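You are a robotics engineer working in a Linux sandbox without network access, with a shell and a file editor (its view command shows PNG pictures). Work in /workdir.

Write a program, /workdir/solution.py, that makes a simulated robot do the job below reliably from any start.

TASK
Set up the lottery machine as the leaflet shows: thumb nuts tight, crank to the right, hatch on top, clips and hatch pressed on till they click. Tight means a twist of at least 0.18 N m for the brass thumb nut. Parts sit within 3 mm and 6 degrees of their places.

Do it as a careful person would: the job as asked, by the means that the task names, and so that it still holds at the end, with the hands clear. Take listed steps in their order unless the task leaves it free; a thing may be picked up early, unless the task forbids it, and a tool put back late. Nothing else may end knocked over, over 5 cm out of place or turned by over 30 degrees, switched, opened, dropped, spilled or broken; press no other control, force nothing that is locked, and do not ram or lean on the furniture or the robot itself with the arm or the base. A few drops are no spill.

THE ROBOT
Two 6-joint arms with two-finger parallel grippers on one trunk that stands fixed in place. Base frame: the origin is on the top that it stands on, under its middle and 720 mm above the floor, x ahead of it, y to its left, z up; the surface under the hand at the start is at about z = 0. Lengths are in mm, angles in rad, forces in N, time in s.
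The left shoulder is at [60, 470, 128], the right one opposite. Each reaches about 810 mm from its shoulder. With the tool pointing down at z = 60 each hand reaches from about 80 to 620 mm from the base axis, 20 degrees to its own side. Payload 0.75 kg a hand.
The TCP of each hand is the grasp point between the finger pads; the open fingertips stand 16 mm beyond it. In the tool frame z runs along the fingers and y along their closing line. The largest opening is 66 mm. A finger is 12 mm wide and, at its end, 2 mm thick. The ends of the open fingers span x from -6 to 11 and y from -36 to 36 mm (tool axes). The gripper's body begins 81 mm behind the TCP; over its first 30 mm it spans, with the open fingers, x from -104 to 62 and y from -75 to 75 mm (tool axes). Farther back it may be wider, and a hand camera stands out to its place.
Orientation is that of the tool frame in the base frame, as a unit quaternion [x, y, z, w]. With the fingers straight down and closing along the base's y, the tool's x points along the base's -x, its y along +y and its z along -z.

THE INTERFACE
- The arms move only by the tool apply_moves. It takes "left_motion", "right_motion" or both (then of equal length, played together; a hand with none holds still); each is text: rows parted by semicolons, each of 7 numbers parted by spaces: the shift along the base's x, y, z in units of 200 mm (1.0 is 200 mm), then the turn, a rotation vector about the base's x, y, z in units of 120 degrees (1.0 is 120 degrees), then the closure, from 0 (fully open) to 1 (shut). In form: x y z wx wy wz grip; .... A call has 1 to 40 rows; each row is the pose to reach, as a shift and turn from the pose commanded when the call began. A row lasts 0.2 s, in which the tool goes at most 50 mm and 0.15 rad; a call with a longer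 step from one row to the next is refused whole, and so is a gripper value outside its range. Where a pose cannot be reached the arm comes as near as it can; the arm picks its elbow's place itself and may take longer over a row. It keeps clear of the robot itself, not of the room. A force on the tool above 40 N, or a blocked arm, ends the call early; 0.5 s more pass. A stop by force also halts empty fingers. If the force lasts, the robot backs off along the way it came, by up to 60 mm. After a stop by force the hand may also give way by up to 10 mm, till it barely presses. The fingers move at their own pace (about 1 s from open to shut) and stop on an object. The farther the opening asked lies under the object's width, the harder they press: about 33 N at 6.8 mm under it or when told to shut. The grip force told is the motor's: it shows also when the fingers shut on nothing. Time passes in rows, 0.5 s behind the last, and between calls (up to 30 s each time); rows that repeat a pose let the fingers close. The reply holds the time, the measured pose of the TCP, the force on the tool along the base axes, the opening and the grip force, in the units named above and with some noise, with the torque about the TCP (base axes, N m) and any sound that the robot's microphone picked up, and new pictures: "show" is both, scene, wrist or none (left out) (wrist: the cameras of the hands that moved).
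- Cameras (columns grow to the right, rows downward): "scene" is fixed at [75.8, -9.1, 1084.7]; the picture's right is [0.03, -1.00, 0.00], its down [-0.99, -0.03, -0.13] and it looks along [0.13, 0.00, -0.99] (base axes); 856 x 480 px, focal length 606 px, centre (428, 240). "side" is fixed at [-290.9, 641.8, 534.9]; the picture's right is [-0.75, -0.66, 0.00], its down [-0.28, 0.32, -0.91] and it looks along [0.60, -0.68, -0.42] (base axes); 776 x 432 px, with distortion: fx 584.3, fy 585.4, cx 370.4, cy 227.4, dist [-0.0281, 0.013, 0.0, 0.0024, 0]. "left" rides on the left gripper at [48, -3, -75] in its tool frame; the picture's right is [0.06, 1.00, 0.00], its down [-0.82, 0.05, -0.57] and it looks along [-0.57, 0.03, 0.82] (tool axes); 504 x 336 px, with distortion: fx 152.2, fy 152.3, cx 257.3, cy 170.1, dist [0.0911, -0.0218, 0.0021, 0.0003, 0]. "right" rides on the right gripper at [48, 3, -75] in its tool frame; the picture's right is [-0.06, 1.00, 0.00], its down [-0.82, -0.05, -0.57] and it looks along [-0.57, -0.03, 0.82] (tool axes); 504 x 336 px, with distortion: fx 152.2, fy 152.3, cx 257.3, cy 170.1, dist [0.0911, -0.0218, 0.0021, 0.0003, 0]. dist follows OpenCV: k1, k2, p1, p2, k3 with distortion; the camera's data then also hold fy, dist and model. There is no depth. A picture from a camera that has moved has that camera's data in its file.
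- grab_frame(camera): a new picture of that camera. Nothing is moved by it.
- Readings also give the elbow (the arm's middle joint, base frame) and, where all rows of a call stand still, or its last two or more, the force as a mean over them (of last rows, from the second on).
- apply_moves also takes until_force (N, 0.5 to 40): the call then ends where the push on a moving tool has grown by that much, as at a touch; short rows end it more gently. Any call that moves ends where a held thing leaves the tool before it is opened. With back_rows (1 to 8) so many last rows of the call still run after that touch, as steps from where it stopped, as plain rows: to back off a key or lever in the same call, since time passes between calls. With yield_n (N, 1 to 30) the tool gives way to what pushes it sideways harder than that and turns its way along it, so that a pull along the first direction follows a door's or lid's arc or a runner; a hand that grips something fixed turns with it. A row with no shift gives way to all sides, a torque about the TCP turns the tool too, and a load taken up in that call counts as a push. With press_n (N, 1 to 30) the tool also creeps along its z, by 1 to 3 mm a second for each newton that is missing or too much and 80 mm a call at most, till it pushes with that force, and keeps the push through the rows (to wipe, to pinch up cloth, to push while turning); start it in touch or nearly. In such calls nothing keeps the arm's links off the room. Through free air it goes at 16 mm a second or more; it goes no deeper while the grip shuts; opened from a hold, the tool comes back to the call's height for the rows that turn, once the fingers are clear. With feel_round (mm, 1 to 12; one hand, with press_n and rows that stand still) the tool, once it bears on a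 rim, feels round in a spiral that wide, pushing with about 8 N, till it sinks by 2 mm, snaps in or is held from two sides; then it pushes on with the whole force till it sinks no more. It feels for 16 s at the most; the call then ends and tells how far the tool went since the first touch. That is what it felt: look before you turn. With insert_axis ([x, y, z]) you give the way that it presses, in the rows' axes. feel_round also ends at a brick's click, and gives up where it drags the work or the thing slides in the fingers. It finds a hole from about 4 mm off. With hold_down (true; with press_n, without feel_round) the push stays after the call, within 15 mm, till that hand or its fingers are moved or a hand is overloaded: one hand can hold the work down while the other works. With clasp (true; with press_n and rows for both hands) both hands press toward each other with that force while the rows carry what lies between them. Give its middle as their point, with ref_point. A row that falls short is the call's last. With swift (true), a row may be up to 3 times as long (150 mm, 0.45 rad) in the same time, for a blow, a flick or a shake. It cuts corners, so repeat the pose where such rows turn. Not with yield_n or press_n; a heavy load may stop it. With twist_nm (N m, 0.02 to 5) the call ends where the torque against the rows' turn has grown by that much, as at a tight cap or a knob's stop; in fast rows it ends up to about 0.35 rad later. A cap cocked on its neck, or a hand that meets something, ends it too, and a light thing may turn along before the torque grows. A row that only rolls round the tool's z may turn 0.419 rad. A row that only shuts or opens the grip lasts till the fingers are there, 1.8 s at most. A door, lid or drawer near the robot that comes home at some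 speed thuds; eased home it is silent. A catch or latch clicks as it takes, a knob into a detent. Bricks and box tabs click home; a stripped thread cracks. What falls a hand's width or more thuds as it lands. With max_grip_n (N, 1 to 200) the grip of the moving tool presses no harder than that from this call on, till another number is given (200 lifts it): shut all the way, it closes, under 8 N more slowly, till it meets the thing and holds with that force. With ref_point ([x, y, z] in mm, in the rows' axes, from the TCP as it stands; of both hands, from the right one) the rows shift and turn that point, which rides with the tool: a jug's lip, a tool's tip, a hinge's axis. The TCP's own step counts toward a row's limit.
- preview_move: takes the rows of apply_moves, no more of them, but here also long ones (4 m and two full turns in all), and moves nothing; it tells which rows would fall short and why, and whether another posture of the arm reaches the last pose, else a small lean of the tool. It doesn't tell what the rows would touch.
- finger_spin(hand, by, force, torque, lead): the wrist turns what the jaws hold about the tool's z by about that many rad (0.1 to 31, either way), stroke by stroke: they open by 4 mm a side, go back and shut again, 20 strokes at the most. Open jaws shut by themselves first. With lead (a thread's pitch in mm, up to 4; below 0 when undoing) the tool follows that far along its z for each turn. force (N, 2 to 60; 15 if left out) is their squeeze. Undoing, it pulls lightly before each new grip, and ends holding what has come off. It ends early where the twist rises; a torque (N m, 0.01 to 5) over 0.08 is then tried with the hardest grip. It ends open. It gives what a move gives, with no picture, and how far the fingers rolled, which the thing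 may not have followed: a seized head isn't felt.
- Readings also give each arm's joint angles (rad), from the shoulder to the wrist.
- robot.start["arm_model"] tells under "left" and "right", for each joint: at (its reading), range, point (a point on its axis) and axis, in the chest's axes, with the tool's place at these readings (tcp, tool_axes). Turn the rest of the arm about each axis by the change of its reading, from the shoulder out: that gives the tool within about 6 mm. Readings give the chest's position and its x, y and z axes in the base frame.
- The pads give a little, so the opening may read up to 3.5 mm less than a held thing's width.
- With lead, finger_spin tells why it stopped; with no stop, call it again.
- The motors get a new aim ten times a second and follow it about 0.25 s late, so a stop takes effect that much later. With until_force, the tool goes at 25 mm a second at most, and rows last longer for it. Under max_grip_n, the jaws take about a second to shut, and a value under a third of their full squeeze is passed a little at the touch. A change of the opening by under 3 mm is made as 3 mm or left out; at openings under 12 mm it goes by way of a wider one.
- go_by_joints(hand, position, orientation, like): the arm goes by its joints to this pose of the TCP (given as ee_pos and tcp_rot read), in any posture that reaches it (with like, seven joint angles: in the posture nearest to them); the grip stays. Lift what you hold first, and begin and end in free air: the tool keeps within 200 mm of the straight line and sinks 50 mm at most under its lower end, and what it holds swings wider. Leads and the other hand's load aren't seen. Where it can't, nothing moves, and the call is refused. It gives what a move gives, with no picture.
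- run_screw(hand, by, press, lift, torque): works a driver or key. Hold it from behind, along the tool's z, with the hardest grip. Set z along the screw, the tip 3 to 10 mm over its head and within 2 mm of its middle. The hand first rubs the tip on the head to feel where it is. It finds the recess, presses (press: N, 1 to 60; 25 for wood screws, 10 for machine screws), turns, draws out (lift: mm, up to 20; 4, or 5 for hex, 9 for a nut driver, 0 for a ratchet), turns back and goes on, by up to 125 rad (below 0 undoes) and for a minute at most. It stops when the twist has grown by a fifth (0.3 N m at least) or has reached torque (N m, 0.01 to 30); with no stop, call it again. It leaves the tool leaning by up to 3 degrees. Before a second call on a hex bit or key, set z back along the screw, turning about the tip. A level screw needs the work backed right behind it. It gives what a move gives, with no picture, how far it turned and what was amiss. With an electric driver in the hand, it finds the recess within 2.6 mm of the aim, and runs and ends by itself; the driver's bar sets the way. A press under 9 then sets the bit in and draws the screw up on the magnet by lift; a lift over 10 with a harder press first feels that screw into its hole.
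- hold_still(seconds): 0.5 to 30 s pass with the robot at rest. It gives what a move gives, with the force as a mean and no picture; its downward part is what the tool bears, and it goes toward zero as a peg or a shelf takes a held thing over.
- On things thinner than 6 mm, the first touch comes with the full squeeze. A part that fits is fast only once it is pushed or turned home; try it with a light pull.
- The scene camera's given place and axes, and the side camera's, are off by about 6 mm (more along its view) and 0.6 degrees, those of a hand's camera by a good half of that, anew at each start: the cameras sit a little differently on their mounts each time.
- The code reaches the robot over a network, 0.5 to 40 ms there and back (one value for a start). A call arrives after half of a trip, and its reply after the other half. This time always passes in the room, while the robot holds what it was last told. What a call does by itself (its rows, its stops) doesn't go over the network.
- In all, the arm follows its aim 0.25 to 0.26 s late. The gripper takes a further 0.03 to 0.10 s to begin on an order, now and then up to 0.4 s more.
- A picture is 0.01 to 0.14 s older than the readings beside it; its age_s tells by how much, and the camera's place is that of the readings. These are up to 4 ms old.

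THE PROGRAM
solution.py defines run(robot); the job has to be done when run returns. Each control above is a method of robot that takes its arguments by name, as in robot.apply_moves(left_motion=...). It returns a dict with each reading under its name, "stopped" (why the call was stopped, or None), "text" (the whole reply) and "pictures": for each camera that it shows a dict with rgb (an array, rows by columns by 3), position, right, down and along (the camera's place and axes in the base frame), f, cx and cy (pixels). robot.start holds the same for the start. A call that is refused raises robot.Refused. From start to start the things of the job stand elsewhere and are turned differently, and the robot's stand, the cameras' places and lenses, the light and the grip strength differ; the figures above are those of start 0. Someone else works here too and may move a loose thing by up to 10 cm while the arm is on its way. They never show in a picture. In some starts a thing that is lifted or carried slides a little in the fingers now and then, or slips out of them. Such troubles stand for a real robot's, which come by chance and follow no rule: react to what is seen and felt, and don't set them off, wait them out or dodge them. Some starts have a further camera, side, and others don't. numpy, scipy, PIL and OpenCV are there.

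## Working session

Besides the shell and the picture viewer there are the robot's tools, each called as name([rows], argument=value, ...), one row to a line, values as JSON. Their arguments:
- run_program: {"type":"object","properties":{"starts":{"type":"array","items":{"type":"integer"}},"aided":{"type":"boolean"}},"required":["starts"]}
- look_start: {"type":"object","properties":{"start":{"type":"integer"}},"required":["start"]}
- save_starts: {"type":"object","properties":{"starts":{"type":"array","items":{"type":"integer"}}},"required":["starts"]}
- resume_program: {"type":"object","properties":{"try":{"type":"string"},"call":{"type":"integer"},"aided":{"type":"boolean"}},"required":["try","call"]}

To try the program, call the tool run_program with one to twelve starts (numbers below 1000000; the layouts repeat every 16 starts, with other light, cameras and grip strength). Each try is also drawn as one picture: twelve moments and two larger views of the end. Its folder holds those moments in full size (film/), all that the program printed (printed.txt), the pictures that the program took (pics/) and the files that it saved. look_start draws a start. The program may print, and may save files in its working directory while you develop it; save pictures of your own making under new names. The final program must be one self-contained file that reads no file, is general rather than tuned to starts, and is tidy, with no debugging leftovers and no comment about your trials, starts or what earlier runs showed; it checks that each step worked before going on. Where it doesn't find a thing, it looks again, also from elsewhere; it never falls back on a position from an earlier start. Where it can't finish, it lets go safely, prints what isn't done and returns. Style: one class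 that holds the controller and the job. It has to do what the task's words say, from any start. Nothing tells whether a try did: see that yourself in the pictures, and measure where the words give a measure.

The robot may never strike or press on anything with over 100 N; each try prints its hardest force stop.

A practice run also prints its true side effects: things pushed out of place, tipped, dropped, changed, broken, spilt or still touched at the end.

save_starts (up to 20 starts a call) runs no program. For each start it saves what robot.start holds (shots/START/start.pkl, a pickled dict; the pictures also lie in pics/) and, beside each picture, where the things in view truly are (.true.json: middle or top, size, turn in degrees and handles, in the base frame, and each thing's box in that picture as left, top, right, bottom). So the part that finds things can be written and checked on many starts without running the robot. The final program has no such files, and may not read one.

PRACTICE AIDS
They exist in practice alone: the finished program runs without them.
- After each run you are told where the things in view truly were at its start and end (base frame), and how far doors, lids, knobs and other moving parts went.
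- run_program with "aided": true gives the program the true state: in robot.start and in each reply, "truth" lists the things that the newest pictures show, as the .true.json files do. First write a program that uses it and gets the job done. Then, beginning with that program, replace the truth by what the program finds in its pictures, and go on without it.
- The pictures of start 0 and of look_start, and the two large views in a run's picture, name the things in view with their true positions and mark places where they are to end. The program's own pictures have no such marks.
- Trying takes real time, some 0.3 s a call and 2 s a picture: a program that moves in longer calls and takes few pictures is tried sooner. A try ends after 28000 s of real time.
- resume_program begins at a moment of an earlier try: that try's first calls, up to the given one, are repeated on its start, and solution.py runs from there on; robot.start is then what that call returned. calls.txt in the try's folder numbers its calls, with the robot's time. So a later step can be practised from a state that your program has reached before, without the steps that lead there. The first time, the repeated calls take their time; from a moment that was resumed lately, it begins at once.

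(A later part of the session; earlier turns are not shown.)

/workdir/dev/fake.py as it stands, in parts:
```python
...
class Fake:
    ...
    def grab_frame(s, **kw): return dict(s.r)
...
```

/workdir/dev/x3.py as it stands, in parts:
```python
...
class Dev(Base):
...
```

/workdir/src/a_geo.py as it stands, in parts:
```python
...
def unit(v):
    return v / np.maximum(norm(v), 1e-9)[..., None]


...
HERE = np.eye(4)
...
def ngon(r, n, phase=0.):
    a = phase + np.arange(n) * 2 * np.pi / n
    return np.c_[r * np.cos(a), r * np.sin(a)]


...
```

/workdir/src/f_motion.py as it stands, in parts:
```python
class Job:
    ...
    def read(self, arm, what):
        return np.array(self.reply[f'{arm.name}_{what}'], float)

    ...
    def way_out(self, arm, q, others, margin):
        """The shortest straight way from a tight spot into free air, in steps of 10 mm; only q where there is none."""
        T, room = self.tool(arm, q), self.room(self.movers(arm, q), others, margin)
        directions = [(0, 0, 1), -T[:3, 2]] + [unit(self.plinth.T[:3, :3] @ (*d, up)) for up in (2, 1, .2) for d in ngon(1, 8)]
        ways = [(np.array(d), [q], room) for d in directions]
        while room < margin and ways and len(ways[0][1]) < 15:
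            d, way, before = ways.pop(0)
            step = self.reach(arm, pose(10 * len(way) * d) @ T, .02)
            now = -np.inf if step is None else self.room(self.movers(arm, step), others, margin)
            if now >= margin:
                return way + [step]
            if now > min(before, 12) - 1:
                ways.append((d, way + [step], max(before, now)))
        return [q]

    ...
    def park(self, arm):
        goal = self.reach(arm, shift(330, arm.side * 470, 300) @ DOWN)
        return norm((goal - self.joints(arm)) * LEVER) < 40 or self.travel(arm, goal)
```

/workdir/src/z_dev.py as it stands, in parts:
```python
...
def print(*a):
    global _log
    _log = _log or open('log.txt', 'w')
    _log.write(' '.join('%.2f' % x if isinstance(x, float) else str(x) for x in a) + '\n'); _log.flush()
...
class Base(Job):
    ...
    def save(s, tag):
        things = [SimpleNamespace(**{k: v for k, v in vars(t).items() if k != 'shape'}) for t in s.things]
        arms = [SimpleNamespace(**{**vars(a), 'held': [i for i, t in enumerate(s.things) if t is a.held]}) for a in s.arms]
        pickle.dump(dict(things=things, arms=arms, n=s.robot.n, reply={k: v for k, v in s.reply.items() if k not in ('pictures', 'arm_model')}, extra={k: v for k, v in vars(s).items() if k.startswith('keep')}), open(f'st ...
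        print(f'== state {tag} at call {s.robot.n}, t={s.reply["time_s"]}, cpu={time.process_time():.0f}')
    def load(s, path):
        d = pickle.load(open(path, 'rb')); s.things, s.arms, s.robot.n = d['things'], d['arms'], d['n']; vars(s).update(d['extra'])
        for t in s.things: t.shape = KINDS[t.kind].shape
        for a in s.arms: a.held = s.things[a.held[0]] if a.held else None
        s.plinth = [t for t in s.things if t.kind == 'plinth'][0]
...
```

resume_program(try="022_start0", call=136, aided=true)

```text
start 0: the program ran to its end; ended at 509 s after 16 calls; force stops 0; side effects: none; picture: runs/023_start0/film.png
truly, at the start (base frame, mm): lottery plinth middle [291.0, -60.0, 23.0], turned -93.0 degrees; drum upright middle [380.0, 138.0, 71.0], turned 90.0 degrees; drum upright middle [380.0, -278.0, 71.0], turned -90.0 degrees; red lottery drum middle [362.0, 299.0, 78.0], turned -90.0 degrees; green ball dish middle [253.0, -286.0, 19.0], turned -85.0 degrees; prize sign middle [385.0, -400.0, 78.0], turned -90.0 degrees; brass hand bell middle [186.0, 322.0, 51.0], turned 81.0 degrees; brass thumb nut middle [245.0, 120.0, 17.0], turned -90.0 degrees; black axle clip middle [245.0, 180.0, 18.0], turned -90.0 degrees; brass thumb nut middle [185.0, -253.0, 17.0], turned -35.0 degrees; black axle clip middle [200.0, -385.0, 18.0], turned -90.0 degrees; gold drum hatch middle [240.0, 250.0, 22.0], turned -90.0 degrees; large lottery parts board middle [320.0, 255.0, 4.0], turned -90.0 degrees; lottery machine leaflet middle [571.0, -92.0, 133.0], turned -94.0 degrees; small lottery parts board middle [295.0, -325.0, 15.0], turned -90.0 degrees
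truly, at the end (base frame, mm): lottery plinth middle [291.0, -60.0, 23.0], turned -93.0 degrees; drum upright middle [336.0, 5.0, 85.0], turned 87.0 degrees; drum upright middle [328.0, -131.0, 85.0], turned -94.0 degrees; red lottery drum middle [332.0, -83.0, 134.0], turned -93.0 degrees; green ball dish middle [233.0, -57.0, 33.0], turned -94.0 degrees; prize sign middle [385.0, -400.0, 78.0], turned -90.0 degrees; brass hand bell middle [186.0, 322.0, 51.0], turned 81.0 degrees; brass thumb nut middle [245.0, 120.0, 17.0], turned -90.0 degrees; black axle clip middle [245.0, 180.0, 18.0], turned -90.0 degrees; brass thumb nut middle [185.0, -253.0, 17.0], turned -35.0 degrees; black axle clip middle [200.0, -385.0, 18.0], turned -90.0 degrees; gold drum hatch middle [240.0, 250.0, 22.0], turned -90.0 degrees; lottery machine leaflet middle [571.0, -92.0, 133.0], turned -94.0 degrees; small lottery parts board middle [295.0, -325.0, 15.0], turned -90.0 degrees; large lottery parts board middle [320.0, 255.0, 4.0], turned -90.0 degrees
```

```bash
cd /workdir/runs/023_start0; grep -v "see " log.txt | cut -c1-200
```

```text
      drum at [-0.12  2.2  -0.39 -0.06 -0.19 -0.18]
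      truth [('red lottery drum', [332.0, -83.0, 134.0], -93.0, 1)]
t 292.70
      drum at [-0.19  2.36 -0.46 -0.19 -0.23 -0.19]
      truth [('red lottery drum', [332.0, -83.0, 134.0], -93.0, 1)]
t 319.90
      drum at [-0.2   2.29 -0.51 -0.27 -0.24 -0.21]
      truth [('red lottery drum', [332.0, -83.0, 134.0], -93.0, 1)]
t 347.00
      drum at [-0.13  2.36 -0.5  -0.19 -0.25 -0.19]
      truth [('red lottery drum', [332.0, -83.0, 134.0], -93.0, 1)]
t 374.10
      drum at [-0.1   2.24 -0.49 -0.2  -0.25 -0.16]
      truth [('red lottery drum', [332.0, -83.0, 134.0], -93.0, 1)]
t 401.10
      drum at [-0.17  2.26 -0.46 -0.2  -0.26 -0.16]
      truth [('red lottery drum', [332.0, -83.0, 134.0], -93.0, 1)]
t 428.20
      drum at [-0.12  2.28 -0.43 -0.15 -0.26 -0.15]
      truth [('red lottery drum', [332.0, -83.0, 134.0], -93.0, 1)]
t 455.30
      drum at [-0.13  2.31 -0.46 -0.24 -0.26 -0.16]
      truth [('red lottery drum', [332.0, -83.0, 134.0], -93.0, 1)]
t 482.40
time_s: 508.7
left_ee_pos: [286.7, -58.2, 223.0]
left_tcp_rot: [0.916, -0.018, 0.399, 0.032]
left_contact_force: [0.2, 0.5, -0.5]
left_mean force: [-0.03, 0.02, -0.03]
left_moment: [0.01, 0.02, 0.03]
left_grip_width: 64.6
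left_finger_force: 0.0
left_joint angles: [1.415, 0.609, 0.0, 0.901, -0.799, 1.426, -1.733]
left_elbow: [93.9, 252.1, 339.7]
right_ee_pos: [330.2, -463.8, 301.5]
right_tcp_rot: [-0.012, 0.999, 0.031, -0.001]
right_contact_force: [0.3, -0.3, -0.3]
right_mean force: [-0.03, 0.0, -0.05]
right_moment: [-0.03, 0.02, 0.0]
right_grip_width: 63.8
right_finger_force: 0.1
right_joint angles: [-0.023, -0.265, 0.0, 1.607, 0.063, 1.805, -0.033]
right_elbow: [39.0, -469.9, 432.9]
chest position: [-0.1, -0.2, 128.0]
chest axes: [[1.0, 0.0, 0.0], [0.0, 1.0, 0.0], [0.0, 0.0, 1.0]]
```

```bash
cd /workdir; python3 - <<'E'
import re
p='src/f_motion.py'; s=open(p).read()
s=s.replace("""        directions = [(0, 0, 1), -T[:3, 2]] + [unit(self.plinth.T[:3, :3] @ (*d, up)) for up in (2, 1, .2) for d in ngon(1, 8)]
""","""        axes = (self.plinth.T if self.plinth else HERE)[:3, :3]
        directions = [(0, 0, 1), -T[:3, 2]] + [unit(axes @ (*d, up)) for up in (2, 1, .2) for d in ngon(1, 8)]
""")
open(p,'w').write(s)
E
cat > dev/r.py <<'E'
def run(robot):
    s = Dev(robot)
    for a in s.arms: print(s.park(a))
    r = robot.grab_frame(camera='scene')
    print(r['text'])
    pickle.dump(dict(scene=r['pictures']['scene'], truth=r['truth'], start=robot.start['truth'], reply={k: v for k, v in s.reply.items() if k not in ('pictures', 'arm_model')}), open('parked.pkl', 'wb'))
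E
./mk dev/x3.py dev/r.py
```

```text
(no output)
```

run_program(starts=[16,17,18,19,20,21,22,23,24,25,26,27], aided=true)

```text
start 16: the program ran to its end; ended at 9 s after 3 calls; force stops 0; side effects: none; picture: runs/024_start16/film.png
truly, at the start (base frame, mm): lottery plinth middle [291.0, -60.0, 23.0], turned -93.0 degrees; drum upright middle [380.0, 138.0, 71.0], turned 90.0 degrees; drum upright middle [380.0, -278.0, 71.0], turned -90.0 degrees; red lottery drum middle [362.0, 299.0, 78.0], turned -90.0 degrees; green ball dish middle [253.0, -286.0, 19.0], turned -85.0 degrees; prize sign middle [385.0, -400.0, 78.0], turned -90.0 degrees; brass hand bell middle [186.0, 322.0, 51.0], turned 81.0 degrees; brass thumb nut middle [245.0, 120.0, 17.0], turned -90.0 degrees; black axle clip middle [245.0, 180.0, 18.0], turned -90.0 degrees; brass thumb nut middle [185.0, -253.0, 17.0], turned -35.0 degrees; black axle clip middle [200.0, -385.0, 18.0], turned -90.0 degrees; gold drum hatch middle [240.0, 250.0, 22.0], turned -90.0 degrees; large lottery parts board middle [320.0, 255.0, 4.0], turned -90.0 degrees; lottery machine leaflet middle [571.0, -92.0, 133.0], turned -94.0 degrees; small lottery parts board middle [295.0, -325.0, 15.0], turned -90.0 degrees
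truly, at the end (base frame, mm): lottery plinth middle [291.0, -60.0, 23.0], turned -93.0 degrees; drum upright middle [380.0, 138.0, 71.0], turned 90.0 degrees; drum upright middle [380.0, -278.0, 71.0], turned -90.0 degrees; red lottery drum middle [362.0, 299.0, 78.0], turned -90.0 degrees; green ball dish middle [253.0, -286.0, 19.0], turned -85.0 degrees; prize sign middle [385.0, -400.0, 78.0], turned -90.0 degrees; brass hand bell middle [186.0, 322.0, 51.0], turned 81.0 degrees; brass thumb nut middle [245.0, 120.0, 17.0], turned -90.0 degrees; black axle clip middle [245.0, 180.0, 18.0], turned -90.0 degrees; brass thumb nut middle [185.0, -253.0, 17.0], turned -35.0 degrees; black axle clip middle [200.0, -385.0, 18.0], turned -90.0 degrees; gold drum hatch middle [240.0, 250.0, 22.0], turned -90.0 degrees; small lottery parts board middle [295.0, -325.0, 15.0], turned -90.0 degrees; large lottery parts board middle [320.0, 255.0, 4.0], turned -90.0 degrees

start 17: the program ran to its end; ended at 9 s after 3 calls; force stops 0; side effects: none; picture: runs/024_start17/film.png
truly, at the start (base frame, mm): lottery plinth middle [292.0, -68.0, 23.0], turned -88.0 degrees; drum upright middle [380.0, 138.0, 71.0], turned 90.0 degrees; drum upright middle [380.0, -278.0, 71.0], turned -90.0 degrees; red lottery drum middle [362.0, 299.0, 78.0], turned -90.0 degrees; green ball dish middle [275.0, -280.0, 19.0], turned -90.0 degrees; prize sign middle [385.0, -400.0, 78.0], turned -90.0 degrees; brass hand bell middle [211.0, 364.0, 55.0], turned 172.0 degrees; brass thumb nut middle [245.0, 120.0, 17.0], turned -90.0 degrees; black axle clip middle [245.0, 180.0, 18.0], turned -90.0 degrees; brass thumb nut middle [184.0, -260.0, 17.0], turned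 9.0 degrees; black axle clip middle [127.0, -306.0, 10.0], turned 36.0 degrees; gold drum hatch middle [240.0, 250.0, 22.0], turned -90.0 degrees; large lottery parts board middle [320.0, 255.0, 4.0], turned -90.0 degrees; lottery machine leaflet middle [567.0, -98.0, 133.0], turned -91.0 degrees; small lottery parts board middle [295.0, -325.0, 15.0], turned -90.0 degrees
truly, at the end (base frame, mm): lottery plinth middle [292.0, -68.0, 23.0], turned -88.0 degrees; drum upright middle [380.0, 138.0, 71.0], turned 90.0 degrees; drum upright middle [380.0, -278.0, 71.0], turned -90.0 degrees; red lottery drum middle [362.0, 299.0, 78.0], turned -90.0 degrees; green ball dish middle [275.0, -280.0, 19.0], turned -90.0 degrees; prize sign middle [385.0, -400.0, 78.0], turned -90.0 degrees; brass hand bell middle [211.0, 364.0, 55.0], turned 172.0 degrees; brass thumb nut middle [245.0, 120.0, 17.0], turned -90.0 degrees; black axle clip middle [245.0, 180.0, 18.0], turned -90.0 degrees; brass thumb nut middle [184.0, -260.0, 17.0], turned 9.0 degrees; black axle clip middle [127.0, -306.0, 10.0], turned 36.0 degrees; gold drum hatch middle [240.0, 250.0, 22.0], turned -90.0 degrees; small lottery parts board middle [295.0, -325.0, 15.0], turned -90.0 degrees; large lottery parts board middle [320.0, 255.0, 4.0], turned -90.0 degrees

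start 18: the program ran to its end; ended at 10 s after 3 calls; force stops 0; side effects: none; picture: runs/024_start18/film.png
truly, at the start (base frame, mm): lottery plinth middle [289.0, -67.0, 23.0], turned -88.0 degrees; drum upright middle [380.0, 138.0, 71.0], turned 90.0 degrees; drum upright middle [380.0, -278.0, 71.0], turned -90.0 degrees; red lottery drum middle [362.0, 299.0, 78.0], turned -90.0 degrees; green ball dish middle [275.0, -280.0, 19.0], turned -90.0 degrees; prize sign middle [385.0, -400.0, 78.0], turned -90.0 degrees; brass hand bell middle [185.0, 329.0, 51.0], turned -109.0 degrees; brass thumb nut middle [245.0, 120.0, 17.0], turned -90.0 degrees; black axle clip middle [245.0, 180.0, 18.0], turned -90.0 degrees; brass thumb nut middle [205.0, -259.0, 17.0], turned -123.0 degrees; black axle clip middle [200.0, -385.0, 18.0], turned -90.0 degrees; gold drum hatch middle [240.0, 250.0, 22.0], turned -90.0 degrees; lottery machine leaflet middle [555.0, -100.0, 133.0], turned -90.0 degrees; large lottery parts board middle [320.0, 255.0, 4.0], turned -90.0 degrees; small lottery parts board middle [295.0, -325.0, 15.0], turned -90.0 degrees
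truly, at the end (base frame, mm): lottery plinth middle [289.0, -67.0, 23.0], turned -88.0 degrees; drum upright middle [380.0, 138.0, 71.0], turned 90.0 degrees; drum upright middle [380.0, -278.0, 71.0], turned -90.0 degrees; red lottery drum middle [362.0, 299.0, 78.0], turned -90.0 degrees; green ball dish middle [275.0, -280.0, 19.0], turned -90.0 degrees; prize sign middle [385.0, -400.0, 78.0], turned -90.0 degrees; brass hand bell middle [185.0, 329.0, 51.0], turned -109.0 degrees; brass thumb nut middle [245.0, 120.0, 17.0], turned -90.0 degrees; black axle clip middle [245.0, 180.0, 18.0], turned -90.0 degrees; brass thumb nut middle [205.0, -259.0, 17.0], turned -123.0 degrees; black axle clip middle [200.0, -385.0, 18.0], turned -90.0 degrees; gold drum hatch middle [240.0, 250.0, 22.0], turned -90.0 degrees; small lottery parts board middle [295.0, -325.0, 15.0], turned -90.0 degrees; large lottery parts board middle [320.0, 255.0, 4.0], turned -90.0 degrees

start 19: the program ran to its end; ended at 9 s after 3 calls; force stops 0; side effects: none; picture: runs/024_start19/film.png
truly, at the start (base frame, mm): lottery plinth middle [267.0, -60.0, 23.0], turned -103.0 degrees; drum upright middle [367.0, 147.0, 71.0], turned 91.0 degrees; drum upright middle [380.0, -278.0, 71.0], turned -90.0 degrees; red lottery drum middle [347.0, 307.0, 78.0], turned -89.0 degrees; green ball dish middle [275.0, -280.0, 19.0], turned -90.0 degrees; prize sign middle [385.0, -400.0, 78.0], turned -90.0 degrees; brass hand bell middle [228.0, 386.0, 55.0], turned 118.0 degrees; brass thumb nut middle [233.0, 127.0, 17.0], turned -89.0 degrees; black axle clip middle [232.0, 187.0, 18.0], turned -89.0 degrees; brass thumb nut middle [180.0, -253.0, 17.0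], turned -77.0 degrees; black axle clip middle [200.0, -385.0, 18.0], turned -90.0 degrees; gold drum hatch middle [226.0, 257.0, 22.0], turned -89.0 degrees; large lottery parts board middle [306.0, 263.0, 4.0], turned -89.0 degrees; lottery machine leaflet middle [558.0, -47.0, 133.0], turned -90.0 degrees; small lottery parts board middle [295.0, -325.0, 15.0], turned -90.0 degrees
truly, at the end (base frame, mm): lottery plinth middle [267.0, -60.0, 23.0], turned -103.0 degrees; drum upright middle [367.0, 147.0, 71.0], turned 91.0 degrees; drum upright middle [380.0, -278.0, 71.0], turned -90.0 degrees; red lottery drum middle [347.0, 307.0, 78.0], turned -89.0 degrees; green ball dish middle [275.0, -280.0, 19.0], turned -90.0 degrees; prize sign middle [385.0, -400.0, 78.0], turned -90.0 degrees; brass hand bell middle [228.0, 386.0, 55.0], turned 118.0 degrees; brass thumb nut middle [233.0, 127.0, 17.0], turned -89.0 degrees; black axle clip middle [232.0, 187.0, 18.0], turned -89.0 degrees; brass thumb nut middle [180.0, -253.0, 17.0], turned -77.0 degrees; black axle clip middle [200.0, -385.0, 18.0], turned -90.0 degrees; gold drum hatch middle [226.0, 257.0, 22.0], turned -89.0 degrees; small lottery parts board middle [295.0, -325.0, 15.0], turned -90.0 degrees; large lottery parts board middle [306.0, 263.0, 4.0], turned -89.0 degrees

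start 20: the program ran to its end; ended at 9 s after 3 calls; force stops 0; side effects: none; picture: runs/024_start20/film.png
truly, at the start (base frame, mm): lottery plinth middle [294.0, -61.0, 23.0], turned -92.0 degrees; drum upright middle [380.0, 138.0, 71.0], turned 90.0 degrees; drum upright middle [380.0, -278.0, 71.0], turned -90.0 degrees; red lottery drum middle [362.0, 299.0, 78.0], turned -90.0 degrees; green ball dish middle [292.0, -286.0, 19.0], turned 93.0 degrees; prize sign middle [385.0, -400.0, 78.0], turned -90.0 degrees; brass hand bell middle [187.0, 335.0, 52.0], turned 136.0 degrees; brass thumb nut middle [245.0, 120.0, 17.0], turned -90.0 degrees; black axle clip middle [245.0, 180.0, 18.0], turned -90.0 degrees; brass thumb nut middle [195.0, -295.0, 17.0], turned -90.0 degrees; black axle clip middle [200.0, -385.0, 18.0], turned -90.0 degrees; gold drum hatch middle [240.0, 250.0, 22.0], turned -90.0 degrees; lottery machine leaflet middle [555.0, -50.0, 133.0], turned -90.0 degrees; large lottery parts board middle [320.0, 255.0, 4.0], turned -90.0 degrees; small lottery parts board middle [295.0, -325.0, 15.0], turned -90.0 degrees
truly, at the end (base frame, mm): lottery plinth middle [294.0, -61.0, 23.0], turned -92.0 degrees; drum upright middle [380.0, 138.0, 71.0], turned 90.0 degrees; drum upright middle [380.0, -278.0, 71.0], turned -90.0 degrees; red lottery drum middle [362.0, 299.0, 78.0], turned -90.0 degrees; green ball dish middle [292.0, -286.0, 19.0], turned 93.0 degrees; prize sign middle [385.0, -400.0, 78.0], turned -90.0 degrees; brass hand bell middle [187.0, 335.0, 52.0], turned 136.0 degrees; brass thumb nut middle [245.0, 120.0, 17.0], turned -90.0 degrees; black axle clip middle [245.0, 180.0, 18.0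], turned -90.0 degrees; brass thumb nut middle [195.0, -295.0, 17.0], turned -90.0 degrees; black axle clip middle [200.0, -385.0, 18.0], turned -90.0 degrees; gold drum hatch middle [240.0, 250.0, 22.0], turned -90.0 degrees; small lottery parts board middle [295.0, -325.0, 15.0], turned -90.0 degrees; large lottery parts board middle [320.0, 255.0, 4.0], turned -90.0 degrees

start 21: the program ran to its end; ended at 9 s after 3 calls; force stops 0; side effects: none; picture: runs/024_start21/film.png
truly, at the start (base frame, mm): lottery plinth middle [300.0, -50.0, 23.0], turned -90.0 degrees; drum upright middle [380.0, 138.0, 71.0], turned 90.0 degrees; drum upright middle [380.0, -278.0, 71.0], turned -90.0 degrees; red lottery drum middle [362.0, 299.0, 78.0], turned -90.0 degrees; green ball dish middle [260.0, -228.0, 19.0], turned -169.0 degrees; prize sign middle [385.0, -400.0, 78.0], turned -90.0 degrees; brass hand bell middle [178.0, 335.0, 50.0], turned -51.0 degrees; brass thumb nut middle [245.0, 120.0, 17.0], turned -90.0 degrees; black axle clip middle [245.0, 180.0, 18.0], turned -90.0 degrees; brass thumb nut middle [176.0, -293.0, 17.0], turned 76.0 degrees; black axle clip middle [223.0, -374.0, 18.0], turned -137.0 degrees; gold drum hatch middle [227.0, 256.0, 22.0], turned 54.0 degrees; lottery machine leaflet middle [574.0, -55.0, 133.0], turned -93.0 degrees; large lottery parts board middle [320.0, 255.0, 4.0], turned -90.0 degrees; small lottery parts board middle [295.0, -325.0, 15.0], turned -90.0 degrees
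truly, at the end (base frame, mm): lottery plinth middle [300.0, -50.0, 23.0], turned -90.0 degrees; drum upright middle [380.0, 138.0, 71.0], turned 90.0 degrees; drum upright middle [380.0, -278.0, 71.0], turned -90.0 degrees; red lottery drum middle [362.0, 299.0, 78.0], turned -90.0 degrees; green ball dish middle [260.0, -228.0, 19.0], turned -169.0 degrees; prize sign middle [385.0, -400.0, 78.0], turned -90.0 degrees; brass hand bell middle [178.0, 335.0, 50.0], turned -51.0 degrees; brass thumb nut middle [245.0, 120.0, 17.0], turned -90.0 degrees; black axle clip middle [245.0, 180.0, 18.0], turned -90.0 degrees; brass thumb nut middle [176.0, -293.0, 17.0], turned 76.0 degrees; black axle clip middle [223.0, -374.0, 18.0], turned -137.0 degrees; gold drum hatch middle [227.0, 256.0, 22.0], turned 54.0 degrees; small lottery parts board middle [295.0, -325.0, 15.0], turned -90.0 degrees; large lottery parts board middle [320.0, 255.0, 4.0], turned -90.0 degrees

start 22: the program ran to its end; ended at 9 s after 3 calls; force stops 0; side effects: none; picture: runs/024_start22/film.png
truly, at the start (base frame, mm): lottery plinth middle [283.0, -159.0, 23.0], turned -95.0 degrees; drum upright middle [380.0, 38.0, 71.0], turned 90.0 degrees; drum upright middle [380.0, -378.0, 71.0], turned -90.0 degrees; red lottery drum middle [362.0, 199.0, 78.0], turned -90.0 degrees; green ball dish middle [277.0, -399.0, 19.0], turned 119.0 degrees; prize sign middle [385.0, -500.0, 78.0], turned -90.0 degrees; brass hand bell middle [147.0, 261.0, 47.0], turned 125.0 degrees; brass thumb nut middle [245.0, 20.0, 17.0], turned -90.0 degrees; black axle clip middle [245.0, 80.0, 18.0], turned -90.0 degrees; brass thumb nut middle [195.0, -395.0, 17.0], turned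 -90.0 degrees; black axle clip middle [226.0, -496.0, 18.0], turned 79.0 degrees; gold drum hatch middle [227.0, 130.0, 22.0], turned 91.0 degrees; large lottery parts board middle [320.0, 155.0, 4.0], turned -90.0 degrees; lottery machine leaflet middle [573.0, -235.0, 133.0], turned -90.0 degrees; small lottery parts board middle [295.0, -425.0, 15.0], turned -90.0 degrees
truly, at the end (base frame, mm): lottery plinth middle [283.0, -159.0, 23.0], turned -95.0 degrees; drum upright middle [380.0, 38.0, 71.0], turned 90.0 degrees; drum upright middle [380.0, -378.0, 71.0], turned -90.0 degrees; red lottery drum middle [362.0, 199.0, 78.0], turned -90.0 degrees; green ball dish middle [277.0, -399.0, 19.0], turned 119.0 degrees; prize sign middle [385.0, -500.0, 78.0], turned -90.0 degrees; brass hand bell middle [147.0, 261.0, 47.0], turned 125.0 degrees; brass thumb nut middle [245.0, 20.0, 17.0], turned -90.0 degrees; black axle clip middle [245.0, 80.0, 18.0], turned -90.0 degrees; brass thumb nut middle [195.0, -395.0, 17.0], turned -90.0 degrees; black axle clip middle [226.0, -496.0, 18.0], turned 79.0 degrees; gold drum hatch middle [227.0, 130.0, 22.0], turned 91.0 degrees; small lottery parts board middle [295.0, -425.0, 15.0], turned -90.0 degrees; lottery machine leaflet middle [573.0, -235.0, 133.0], turned -90.0 degrees; large lottery parts board middle [320.0, 155.0, 4.0], turned -90.0 degrees

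start 23: the program ran to its end; ended at 4 s after 3 calls; force stops 0; side effects: none; picture: runs/024_start23/film.png
truly, at the start (base frame, mm): lottery plinth middle [271.0, 43.0, 23.0], turned -96.0 degrees; drum upright middle [380.0, 238.0, 71.0], turned 90.0 degrees; drum upright middle [380.0, -178.0, 71.0], turned -90.0 degrees; red lottery drum middle [362.0, 399.0, 78.0], turned -90.0 degrees; green ball dish middle [275.0, -180.0, 19.0], turned -90.0 degrees; prize sign middle [385.0, -300.0, 78.0], turned -90.0 degrees; brass hand bell middle [43.0, 311.0, 47.0], turned -75.0 degrees; brass thumb nut middle [245.0, 220.0, 17.0], turned -90.0 degrees; black axle clip middle [245.0, 280.0, 18.0], turned -90.0 degrees; brass thumb nut middle [195.0, -195.0, 17.0], turned -90.0 degrees; black axle clip middle [124.0, -212.0, 10.0], turned -73.0 degrees; gold drum hatch middle [240.0, 350.0, 22.0], turned -90.0 degrees; large lottery parts board middle [320.0, 355.0, 4.0], turned -90.0 degrees; small lottery parts board middle [295.0, -225.0, 15.0], turned -90.0 degrees
truly, at the end (base frame, mm): lottery plinth middle [271.0, 43.0, 23.0], turned -96.0 degrees; drum upright middle [380.0, 238.0, 71.0], turned 90.0 degrees; drum upright middle [380.0, -178.0, 71.0], turned -90.0 degrees; red lottery drum middle [362.0, 399.0, 78.0], turned -90.0 degrees; green ball dish middle [275.0, -180.0, 19.0], turned -90.0 degrees; prize sign middle [385.0, -300.0, 78.0], turned -90.0 degrees; brass hand bell middle [43.0, 311.0, 47.0], turned -75.0 degrees; brass thumb nut middle [245.0, 220.0, 17.0], turned -90.0 degrees; black axle clip middle [245.0, 280.0, 18.0], turned -90.0 degrees; brass thumb nut middle [195.0, -195.0, 17.0], turned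 -90.0 degrees; black axle clip middle [124.0, -212.0, 10.0], turned -73.0 degrees; gold drum hatch middle [240.0, 350.0, 22.0], turned -90.0 degrees; large lottery parts board middle [320.0, 355.0, 4.0], turned -90.0 degrees; small lottery parts board middle [295.0, -225.0, 15.0], turned -90.0 degrees

start 24: the program ran to its end; ended at 9 s after 3 calls; force stops 0; side effects: none; picture: runs/024_start24/film.png
truly, at the start (base frame, mm): lottery plinth middle [285.0, -69.0, 23.0], turned -90.0 degrees; drum upright middle [366.0, 147.0, 71.0], turned 89.0 degrees; drum upright middle [380.0, -278.0, 71.0], turned -90.0 degrees; red lottery drum middle [352.0, 308.0, 78.0], turned -91.0 degrees; green ball dish middle [275.0, -280.0, 19.0], turned -90.0 degrees; prize sign middle [385.0, -400.0, 78.0], turned -90.0 degrees; brass hand bell middle [231.0, 386.0, 55.0], turned -36.0 degrees; brass thumb nut middle [231.0, 132.0, 17.0], turned -91.0 degrees; black axle clip middle [232.0, 192.0, 18.0], turned -91.0 degrees; brass thumb nut middle [183.0, -251.0, 17.0], turned -58.0 degrees; black axle clip middle [200.0, -385.0, 18.0], turned -90.0 degrees; gold drum hatch middle [229.0, 262.0, 22.0], turned -91.0 degrees; large lottery parts board middle [309.0, 265.0, 4.0], turned -91.0 degrees; lottery machine leaflet middle [563.0, -76.0, 133.0], turned -89.0 degrees; small lottery parts board middle [295.0, -325.0, 15.0], turned -90.0 degrees
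truly, at the end (base frame, mm): lottery plinth middle [285.0, -69.0, 23.0], turned -90.0 degrees; drum upright middle [366.0, 147.0, 71.0], turned 89.0 degrees; drum upright middle [380.0, -278.0, 71.0], turned -90.0 degrees; red lottery drum middle [352.0, 308.0, 78.0], turned -91.0 degrees; green ball dish middle [275.0, -280.0, 19.0], turned -90.0 degrees; prize sign middle [385.0, -400.0, 78.0], turned -90.0 degrees; brass hand bell middle [231.0, 386.0, 55.0], turned -36.0 degrees; brass thumb nut middle [231.0, 132.0, 17.0], turned -91.0 degrees; black axle clip middle [232.0, 192.0, 18.0], turned -91.0 degrees; brass thumb nut middle [183.0, -251.0, 17.0], turned -58.0 degrees; black axle clip middle [200.0, -385.0, 18.0], turned -90.0 degrees; gold drum hatch middle [229.0, 262.0, 22.0], turned -91.0 degrees; small lottery parts board middle [295.0, -325.0, 15.0], turned -90.0 degrees; large lottery parts board middle [309.0, 265.0, 4.0], turned -91.0 degrees

start 25: the program ran to its end; ended at 10 s after 3 calls; force stops 0; side effects: none; picture: runs/024_start25/film.png
truly, at the start (base frame, mm): lottery plinth middle [276.0, -66.0, 23.0], turned -86.0 degrees; drum upright middle [380.0, 138.0, 71.0], turned 90.0 degrees; drum upright middle [380.0, -278.0, 71.0], turned -90.0 degrees; red lottery drum middle [362.0, 299.0, 78.0], turned -90.0 degrees; green ball dish middle [275.0, -280.0, 19.0], turned -90.0 degrees; prize sign middle [385.0, -400.0, 78.0], turned -90.0 degrees; brass hand bell middle [220.0, 377.0, 55.0], turned 71.0 degrees; brass thumb nut middle [245.0, 120.0, 17.0], turned -90.0 degrees; black axle clip middle [245.0, 180.0, 18.0], turned -90.0 degrees; brass thumb nut middle [204.0, -303.0, 17.0],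 turned -135.0 degrees; black axle clip middle [200.0, -385.0, 18.0], turned -90.0 degrees; gold drum hatch middle [229.0, 225.0, 22.0], turned -8.0 degrees; large lottery parts board middle [320.0, 255.0, 4.0], turned -90.0 degrees; lottery machine leaflet middle [567.0, -57.0, 133.0], turned -90.0 degrees; small lottery parts board middle [295.0, -325.0, 15.0], turned -90.0 degrees
truly, at the end (base frame, mm): lottery plinth middle [276.0, -66.0, 23.0], turned -86.0 degrees; drum upright middle [380.0, 138.0, 71.0], turned 90.0 degrees; drum upright middle [380.0, -278.0, 71.0], turned -90.0 degrees; red lottery drum middle [362.0, 299.0, 78.0], turned -90.0 degrees; green ball dish middle [275.0, -280.0, 19.0], turned -90.0 degrees; prize sign middle [385.0, -400.0, 78.0], turned -90.0 degrees; brass hand bell middle [220.0, 377.0, 55.0], turned 71.0 degrees; brass thumb nut middle [245.0, 120.0, 17.0], turned -90.0 degrees; black axle clip middle [245.0, 180.0, 18.0], turned -90.0 degrees; brass thumb nut middle [204.0, -303.0, 17.0], turned -135.0 degrees; black axle clip middle [200.0, -385.0, 18.0], turned -90.0 degrees; gold drum hatch middle [229.0, 225.0, 22.0], turned -8.0 degrees; small lottery parts board middle [295.0, -325.0, 15.0], turned -90.0 degrees; large lottery parts board middle [320.0, 255.0, 4.0], turned -90.0 degrees

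start 26: the program ran to its end; ended at 4 s after 3 calls; force stops 0; side effects: none; picture: runs/024_start26/film.png
truly, at the start (base frame, mm): lottery plinth middle [294.0, 4.0, 23.0], turned -91.0 degrees; drum upright middle [380.0, 188.0, 71.0], turned 90.0 degrees; drum upright middle [380.0, -228.0, 71.0], turned -90.0 degrees; red lottery drum middle [362.0, 349.0, 78.0], turned -90.0 degrees; green ball dish middle [257.0, -178.0, 19.0], turned -161.0 degrees; prize sign middle [385.0, -350.0, 78.0], turned -90.0 degrees; brass hand bell middle [186.0, 425.0, 51.0], turned -128.0 degrees; brass thumb nut middle [231.0, 185.0, 17.0], turned -52.0 degrees; black axle clip middle [245.0, 230.0, 18.0], turned -90.0 degrees; brass thumb nut middle [195.0, -245.0, 17.0], turned -90.0 degrees; black axle clip middle [200.0, -335.0, 18.0], turned -90.0 degrees; gold drum hatch middle [240.0, 300.0, 22.0], turned -90.0 degrees; large lottery parts board middle [320.0, 305.0, 4.0], turned -90.0 degrees; small lottery parts board middle [295.0, -275.0, 15.0], turned -90.0 degrees
truly, at the end (base frame, mm): lottery plinth middle [294.0, 4.0, 23.0], turned -91.0 degrees; drum upright middle [380.0, 188.0, 71.0], turned 90.0 degrees; drum upright middle [380.0, -228.0, 71.0], turned -90.0 degrees; red lottery drum middle [362.0, 349.0, 78.0], turned -90.0 degrees; green ball dish middle [257.0, -178.0, 19.0], turned -161.0 degrees; prize sign middle [385.0, -350.0, 78.0], turned -90.0 degrees; brass hand bell middle [186.0, 425.0, 51.0], turned -128.0 degrees; brass thumb nut middle [231.0, 185.0, 17.0], turned -52.0 degrees; black axle clip middle [245.0, 230.0, 18.0], turned -90.0 degrees; brass thumb nut middle [195.0, -245.0, 17.0], turned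 -90.0 degrees; black axle clip middle [200.0, -335.0, 18.0], turned -90.0 degrees; gold drum hatch middle [240.0, 300.0, 22.0], turned -90.0 degrees; large lottery parts board middle [320.0, 305.0, 4.0], turned -90.0 degrees; small lottery parts board middle [295.0, -275.0, 15.0], turned -90.0 degrees

start 27: the program ran to its end; ended at 9 s after 3 calls; force stops 0; side effects: none; picture: runs/024_start27/film.png
truly, at the start (base frame, mm): lottery plinth middle [278.0, -52.0, 23.0], turned -95.0 degrees; drum upright middle [380.0, 138.0, 71.0], turned 90.0 degrees; drum upright middle [380.0, -278.0, 71.0], turned -90.0 degrees; red lottery drum middle [362.0, 299.0, 78.0], turned -90.0 degrees; green ball dish middle [275.0, -280.0, 19.0], turned -90.0 degrees; prize sign middle [385.0, -400.0, 78.0], turned -90.0 degrees; brass hand bell middle [34.0, 279.0, 47.0], turned 133.0 degrees; brass thumb nut middle [245.0, 120.0, 17.0], turned -90.0 degrees; black axle clip middle [245.0, 180.0, 18.0], turned -90.0 degrees; brass thumb nut middle [195.0, -295.0, 17.0], turned -90.0 degrees; black axle clip middle [112.0, -320.0, 10.0], turned -136.0 degrees; gold drum hatch middle [240.0, 250.0, 22.0], turned -90.0 degrees; lottery machine leaflet middle [555.0, -50.0, 133.0], turned -90.0 degrees; large lottery parts board middle [320.0, 255.0, 4.0], turned -90.0 degrees; small lottery parts board middle [295.0, -325.0, 15.0], turned -90.0 degrees
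truly, at the end (base frame, mm): lottery plinth middle [278.0, -52.0, 23.0], turned -95.0 degrees; drum upright middle [380.0, 138.0, 71.0], turned 90.0 degrees; drum upright middle [380.0, -278.0, 71.0], turned -90.0 degrees; red lottery drum middle [362.0, 299.0, 78.0], turned -90.0 degrees; green ball dish middle [275.0, -280.0, 19.0], turned -90.0 degrees; prize sign middle [385.0, -400.0, 78.0], turned -90.0 degrees; brass hand bell middle [34.0, 279.0, 47.0], turned 133.0 degrees; brass thumb nut middle [245.0, 120.0, 17.0], turned -90.0 degrees; black axle clip middle [245.0, 180.0, 18.0], turned -90.0 degrees; brass thumb nut middle [195.0, -295.0, 17.0], turned -90.0 degrees; black axle clip middle [112.0, -320.0, 10.0], turned -136.0 degrees; gold drum hatch middle [240.0, 250.0, 22.0], turned -90.0 degrees; small lottery parts board middle [295.0, -325.0, 15.0], turned -90.0 degrees; large lottery parts board middle [320.0, 255.0, 4.0], turned -90.0 degrees
```

run_program(starts=[28,29,30,31], aided=true)

```text
start 28: the program ran to its end; ended at 10 s after 3 calls; force stops 0; side effects: none; picture: runs/025_start28/film.png
truly, at the start (base frame, mm): lottery plinth middle [300.0, -50.0, 23.0], turned -90.0 degrees; drum upright middle [380.0, 138.0, 71.0], turned 90.0 degrees; drum upright middle [380.0, -278.0, 71.0], turned -90.0 degrees; red lottery drum middle [362.0, 299.0, 78.0], turned -90.0 degrees; green ball dish middle [297.0, -227.0, 19.0], turned -93.0 degrees; prize sign middle [385.0, -400.0, 78.0], turned -90.0 degrees; brass hand bell middle [188.0, 321.0, 52.0], turned 17.0 degrees; brass thumb nut middle [245.0, 120.0, 17.0], turned -90.0 degrees; black axle clip middle [245.0, 180.0, 18.0], turned -90.0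 degrees; brass thumb nut middle [190.0, -279.0, 17.0], turned 24.0 degrees; black axle clip middle [200.0, -385.0, 18.0], turned -90.0 degrees; gold drum hatch middle [230.0, 242.0, 22.0], turned -141.0 degrees; large lottery parts board middle [320.0, 255.0, 4.0], turned -90.0 degrees; lottery machine leaflet middle [565.0, -76.0, 133.0], turned -92.0 degrees; small lottery parts board middle [295.0, -325.0, 15.0], turned -90.0 degrees
truly, at the end (base frame, mm): lottery plinth middle [300.0, -50.0, 23.0], turned -90.0 degrees; drum upright middle [380.0, 138.0, 71.0], turned 90.0 degrees; drum upright middle [380.0, -278.0, 71.0], turned -90.0 degrees; red lottery drum middle [362.0, 299.0, 78.0], turned -90.0 degrees; green ball dish middle [297.0, -227.0, 19.0], turned -93.0 degrees; prize sign middle [385.0, -400.0, 78.0], turned -90.0 degrees; brass hand bell middle [188.0, 321.0, 52.0], turned 17.0 degrees; brass thumb nut middle [245.0, 120.0, 17.0], turned -90.0 degrees; black axle clip middle [245.0, 180.0, 18.0], turned -90.0 degrees; brass thumb nut middle [190.0, -279.0, 17.0], turned 24.0 degrees; black axle clip middle [200.0, -385.0, 18.0], turned -90.0 degrees; gold drum hatch middle [230.0, 242.0, 22.0], turned -141.0 degrees; small lottery parts board middle [295.0, -325.0, 15.0], turned -90.0 degrees; large lottery parts board middle [320.0, 255.0, 4.0], turned -90.0 degrees

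start 29: the program ran to its end; ended at 9 s after 3 calls; force stops 0; side effects: none; picture: runs/025_start29/film.png
truly, at the start (base frame, mm): lottery plinth middle [294.0, -50.0, 23.0], turned -89.0 degrees; drum upright middle [380.0, 138.0, 71.0], turned 90.0 degrees; drum upright middle [380.0, -278.0, 71.0], turned -90.0 degrees; red lottery drum middle [362.0, 299.0, 78.0], turned -90.0 degrees; green ball dish middle [278.0, -238.0, 19.0], turned 73.0 degrees; prize sign middle [385.0, -400.0, 78.0], turned -90.0 degrees; brass hand bell middle [210.0, 353.0, 55.0], turned -69.0 degrees; brass thumb nut middle [245.0, 120.0, 17.0], turned -90.0 degrees; black axle clip middle [245.0, 180.0, 18.0], turned -90.0 degrees; brass thumb nut middle [181.0, -295.0, 17.0], turned -118.0 degrees; black axle clip middle [200.0, -385.0, 18.0], turned -90.0 degrees; gold drum hatch middle [240.0, 250.0, 22.0], turned -90.0 degrees; large lottery parts board middle [320.0, 255.0, 4.0], turned -90.0 degrees; lottery machine leaflet middle [563.0, -55.0, 133.0], turned -89.0 degrees; small lottery parts board middle [295.0, -325.0, 15.0], turned -90.0 degrees
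truly, at the end (base frame, mm): lottery plinth middle [294.0, -50.0, 23.0], turned -89.0 degrees; drum upright middle [380.0, 138.0, 71.0], turned 90.0 degrees; drum upright middle [380.0, -278.0, 71.0], turned -90.0 degrees; red lottery drum middle [362.0, 299.0, 78.0], turned -90.0 degrees; green ball dish middle [278.0, -238.0, 19.0], turned 73.0 degrees; prize sign middle [385.0, -400.0, 78.0], turned -90.0 degrees; brass hand bell middle [210.0, 353.0, 55.0], turned -69.0 degrees; brass thumb nut middle [245.0, 120.0, 17.0], turned -90.0 degrees; black axle clip middle [245.0, 180.0, 18.0], turned -90.0 degrees; brass thumb nut middle [181.0, -295.0, 17.0], turned -118.0 degrees; black axle clip middle [200.0, -385.0, 18.0], turned -90.0 degrees; gold drum hatch middle [240.0, 250.0, 22.0], turned -90.0 degrees; small lottery parts board middle [295.0, -325.0, 15.0], turned -90.0 degrees; large lottery parts board middle [320.0, 255.0, 4.0], turned -90.0 degrees

start 30: the program ran to its end; ended at 9 s after 3 calls; force stops 0; side effects: none; picture: runs/025_start30/film.png
truly, at the start (base frame, mm): lottery plinth middle [258.0, -105.0, 23.0], turned 179.0 degrees; drum upright middle [380.0, 138.0, 71.0], turned 90.0 degrees; drum upright middle [380.0, -278.0, 71.0], turned -90.0 degrees; red lottery drum middle [362.0, 299.0, 78.0], turned -90.0 degrees; green ball dish middle [275.0, -280.0, 19.0], turned -90.0 degrees; prize sign middle [385.0, -400.0, 78.0], turned -90.0 degrees; brass hand bell middle [236.0, 369.0, 55.0], turned 170.0 degrees; brass thumb nut middle [245.0, 120.0, 17.0], turned -90.0 degrees; black axle clip middle [245.0, 180.0, 18.0], turned -90.0 degrees; brass thumb nut middle [207.0, -298.0, 17.0],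 turned 53.0 degrees; black axle clip middle [200.0, -385.0, 18.0], turned -90.0 degrees; gold drum hatch middle [240.0, 250.0, 22.0], turned -90.0 degrees; large lottery parts board middle [320.0, 255.0, 4.0], turned -90.0 degrees; lottery machine leaflet middle [568.0, -57.0, 133.0], turned -92.0 degrees; small lottery parts board middle [295.0, -325.0, 15.0], turned -90.0 degrees
truly, at the end (base frame, mm): lottery plinth middle [258.0, -105.0, 23.0], turned 179.0 degrees; drum upright middle [380.0, 138.0, 71.0], turned 90.0 degrees; drum upright middle [380.0, -278.0, 71.0], turned -90.0 degrees; red lottery drum middle [362.0, 299.0, 78.0], turned -90.0 degrees; green ball dish middle [275.0, -280.0, 19.0], turned -90.0 degrees; prize sign middle [385.0, -400.0, 78.0], turned -90.0 degrees; brass hand bell middle [236.0, 369.0, 55.0], turned 170.0 degrees; brass thumb nut middle [245.0, 120.0, 17.0], turned -90.0 degrees; black axle clip middle [245.0, 180.0, 18.0], turned -90.0 degrees; brass thumb nut middle [207.0, -298.0, 17.0], turned 53.0 degrees; black axle clip middle [200.0, -385.0, 18.0], turned -90.0 degrees; gold drum hatch middle [240.0, 250.0, 22.0], turned -90.0 degrees; small lottery parts board middle [295.0, -325.0, 15.0], turned -90.0 degrees; large lottery parts board middle [320.0, 255.0, 4.0], turned -90.0 degrees

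start 31: the program ran to its end; ended at 10 s after 3 calls; force stops 0; side effects: none; picture: runs/025_start31/film.png
truly, at the start (base frame, mm): lottery plinth middle [278.0, -169.0, 23.0], turned -82.0 degrees; drum upright middle [380.0, 38.0, 71.0], turned 90.0 degrees; drum upright middle [380.0, -378.0, 71.0], turned -90.0 degrees; red lottery drum middle [362.0, 199.0, 78.0], turned -90.0 degrees; green ball dish middle [280.0, -406.0, 19.0], turned 169.0 degrees; prize sign middle [385.0, -500.0, 78.0], turned -90.0 degrees; brass hand bell middle [187.0, 244.0, 52.0], turned 10.0 degrees; brass thumb nut middle [233.0, 36.0, 17.0], turned -33.0 degrees; black axle clip middle [245.0, 80.0, 18.0], turned -90.0 degrees; brass thumb nut middle [184.0, -356.0, 17.0], turned -168.0 degrees; black axle clip middle [218.0, -482.0, 18.0], turned 95.0 degrees; gold drum hatch middle [240.0, 150.0, 22.0], turned -90.0 degrees; large lottery parts board middle [320.0, 155.0, 4.0], turned -90.0 degrees; lottery machine leaflet middle [558.0, -173.0, 133.0], turned -89.0 degrees; small lottery parts board middle [295.0, -425.0, 15.0], turned -90.0 degrees
truly, at the end (base frame, mm): lottery plinth middle [278.0, -169.0, 23.0], turned -82.0 degrees; drum upright middle [380.0, 38.0, 71.0], turned 90.0 degrees; drum upright middle [380.0, -378.0, 71.0], turned -90.0 degrees; red lottery drum middle [362.0, 199.0, 78.0], turned -90.0 degrees; green ball dish middle [280.0, -406.0, 19.0], turned 169.0 degrees; prize sign middle [385.0, -500.0, 78.0], turned -90.0 degrees; brass hand bell middle [187.0, 244.0, 52.0], turned 10.0 degrees; brass thumb nut middle [233.0, 36.0, 17.0], turned -33.0 degrees; black axle clip middle [245.0, 80.0, 18.0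], turned -90.0 degrees; brass thumb nut middle [184.0, -356.0, 17.0], turned -168.0 degrees; black axle clip middle [218.0, -482.0, 18.0], turned 95.0 degrees; gold drum hatch middle [240.0, 150.0, 22.0], turned -90.0 degrees; small lottery parts board middle [295.0, -425.0, 15.0], turned -90.0 degrees; lottery machine leaflet middle [558.0, -173.0, 133.0], turned -89.0 degrees; large lottery parts board middle [320.0, 155.0, 4.0], turned -90.0 degrees
```

```bash
cd /workdir; head -c 600 runs/024_start23/log.txt; echo; head -c 600 runs/024_start26/log.txt; cat runs/024_start23/calls.txt; cat dev/mont.py; ls runs/024_start23/pics; python3 dev/mont.py tmp/m.png 3 0.62 runs/024_start{16,17,18,19,20,21,22,23,24,25,26,27}/pics/003_scene.png runs/025_start{28,29,30}/pics/003_scene.png
```

```text
True
True
taken

True
True
taken
1 2.2 s apply_moves
2 4.3 s apply_moves
3 4.4 s grab_frame
import sys, glob
from PIL import Image, ImageDraw
def mont(files, out, cols=3, scale=1.0, rot=True, crop=None):
    ims=[]
    for f in files:
        im=Image.open(f).convert('RGB')
        if crop: im=im.crop(crop)
        if rot and ('left' in f.split('/')[-1] or 'right' in f.split('/')[-1]): im=im.rotate(180)
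        im=im.resize((int(im.width*scale),int(im.height*scale)),Image.BICUBIC)
        ImageDraw.Draw(im).text((3,3),f.split('/')[-1],fill=(0,255,255))
        ims.append(im)
    w=max(i.width for i in ims); h=max(i.height for i in ims)
    W=Image.new('RGB',(w*cols,h*((len(ims)+cols-1)//cols)))
    for k,i in enumerate(ims): W.paste(i,((k%cols)*w,(k//cols)*h))
    W.save(out)
if __name__=='__main__':
    mont(sys.argv[4:],sys.argv[1],int(sys.argv[2]),float(sys.argv[3]))
000_left.json
000_left.png
000_right.json
000_right.png
000_scene.json
000_scene.png
000_side.json
000_side.png
003_scene.json
003_scene.pngTraceback (most recent call last):
  File "/workdir/dev/mont.py", line 17, in <module>
    mont(sys.argv[4:],sys.argv[1],int(sys.argv[2]),float(sys.argv[3]))
    ~~~~^^^^^^^^^^^^^^^^^^^^^^^^^^^^^^^^^^^^^^^^^^^^^^^^^^^^^^^^^^^^^^
  File "/workdir/dev/mont.py", line 6, in mont
    im=Image.open(f).convert('RGB')
       ~~~~~~~~~~^^^
    fp = builtins.open(filename, "rb")
FileNotFoundError: [Errno 2] No such file or directory: 'runs/024_start16/pics/003_scene.png'
```

```bash
cd /workdir; ls runs/024_start16/pics runs/024_start16; python3 - <<'E'
import pickle,glob
from PIL import Image
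for f in sorted(glob.glob('runs/02[45]_start*/parked.pkl')):
    d=pickle.load(open(f,'rb')); n=f.split('start')[1].split('/')[0]
    Image.fromarray(d['scene']['rgb']).save(f'tmp/p{n}.png'); print(n, d['scene']['position'], round(d['scene']['f']), d['scene'].get('dist'), d['scene']['rgb'].shape)
E
python3 dev/mont.py tmp/m.png 3 0.62 tmp/p{16,17,18,19,20,21,22,23,24,25,26,27,28,30,31}.png
```

```text
runs/024_start16:
calls.txt
film
film.png
log.txt
parked.pkl
pics
printed.txt
solution.py

runs/024_start16/pics:
000_left.json
000_left.png
000_right.json
000_right.png
000_scene.json
000_scene.png
000_side.json
000_side.png
004_scene.json
004_scene.png
16 [  -8.   111.5 1057.1] 454 None (480, 856, 3)
17 [-207.  -151.2 1367.4] 659 None (480, 856, 3)
18 [-137.1  106.4 1022.8] 590 None (480, 856, 3)
19 [  29.3 -107.7 1078.7] 497 None (480, 856, 3)
20 [   7.9  132.4 1064.2] 470 None (480, 856, 3)
21 [ -44.2    8.2 1066.6] 629 None (480, 856, 3)
22 [  28.1  -43.3 1098.5] 478 None (480, 856, 3)
23 [-193.7  192.  1493.2] 641 None (480, 856, 3)
24 [ -67.2  185.9 1036.1] 474 None (480, 856, 3)
25 [-114.8  121.6 1024.6] 526 None (480, 856, 3)
26 [ 103.6  -40.7 1134.9] 462 None (480, 856, 3)
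27 [-130.1  -39.6 1466.7] 659 None (480, 856, 3)
28 [ -30.5   43.6 1062.6] 610 None (480, 856, 3)
29 [-120.7   76.2 1030.6] 576 None (480, 856, 3)
30 [  -2.6   31.3 1069.9] 659 None (480, 856, 3)
31 [-163.2 -146.1 1026.5] 630 None (480, 856, 3)
```

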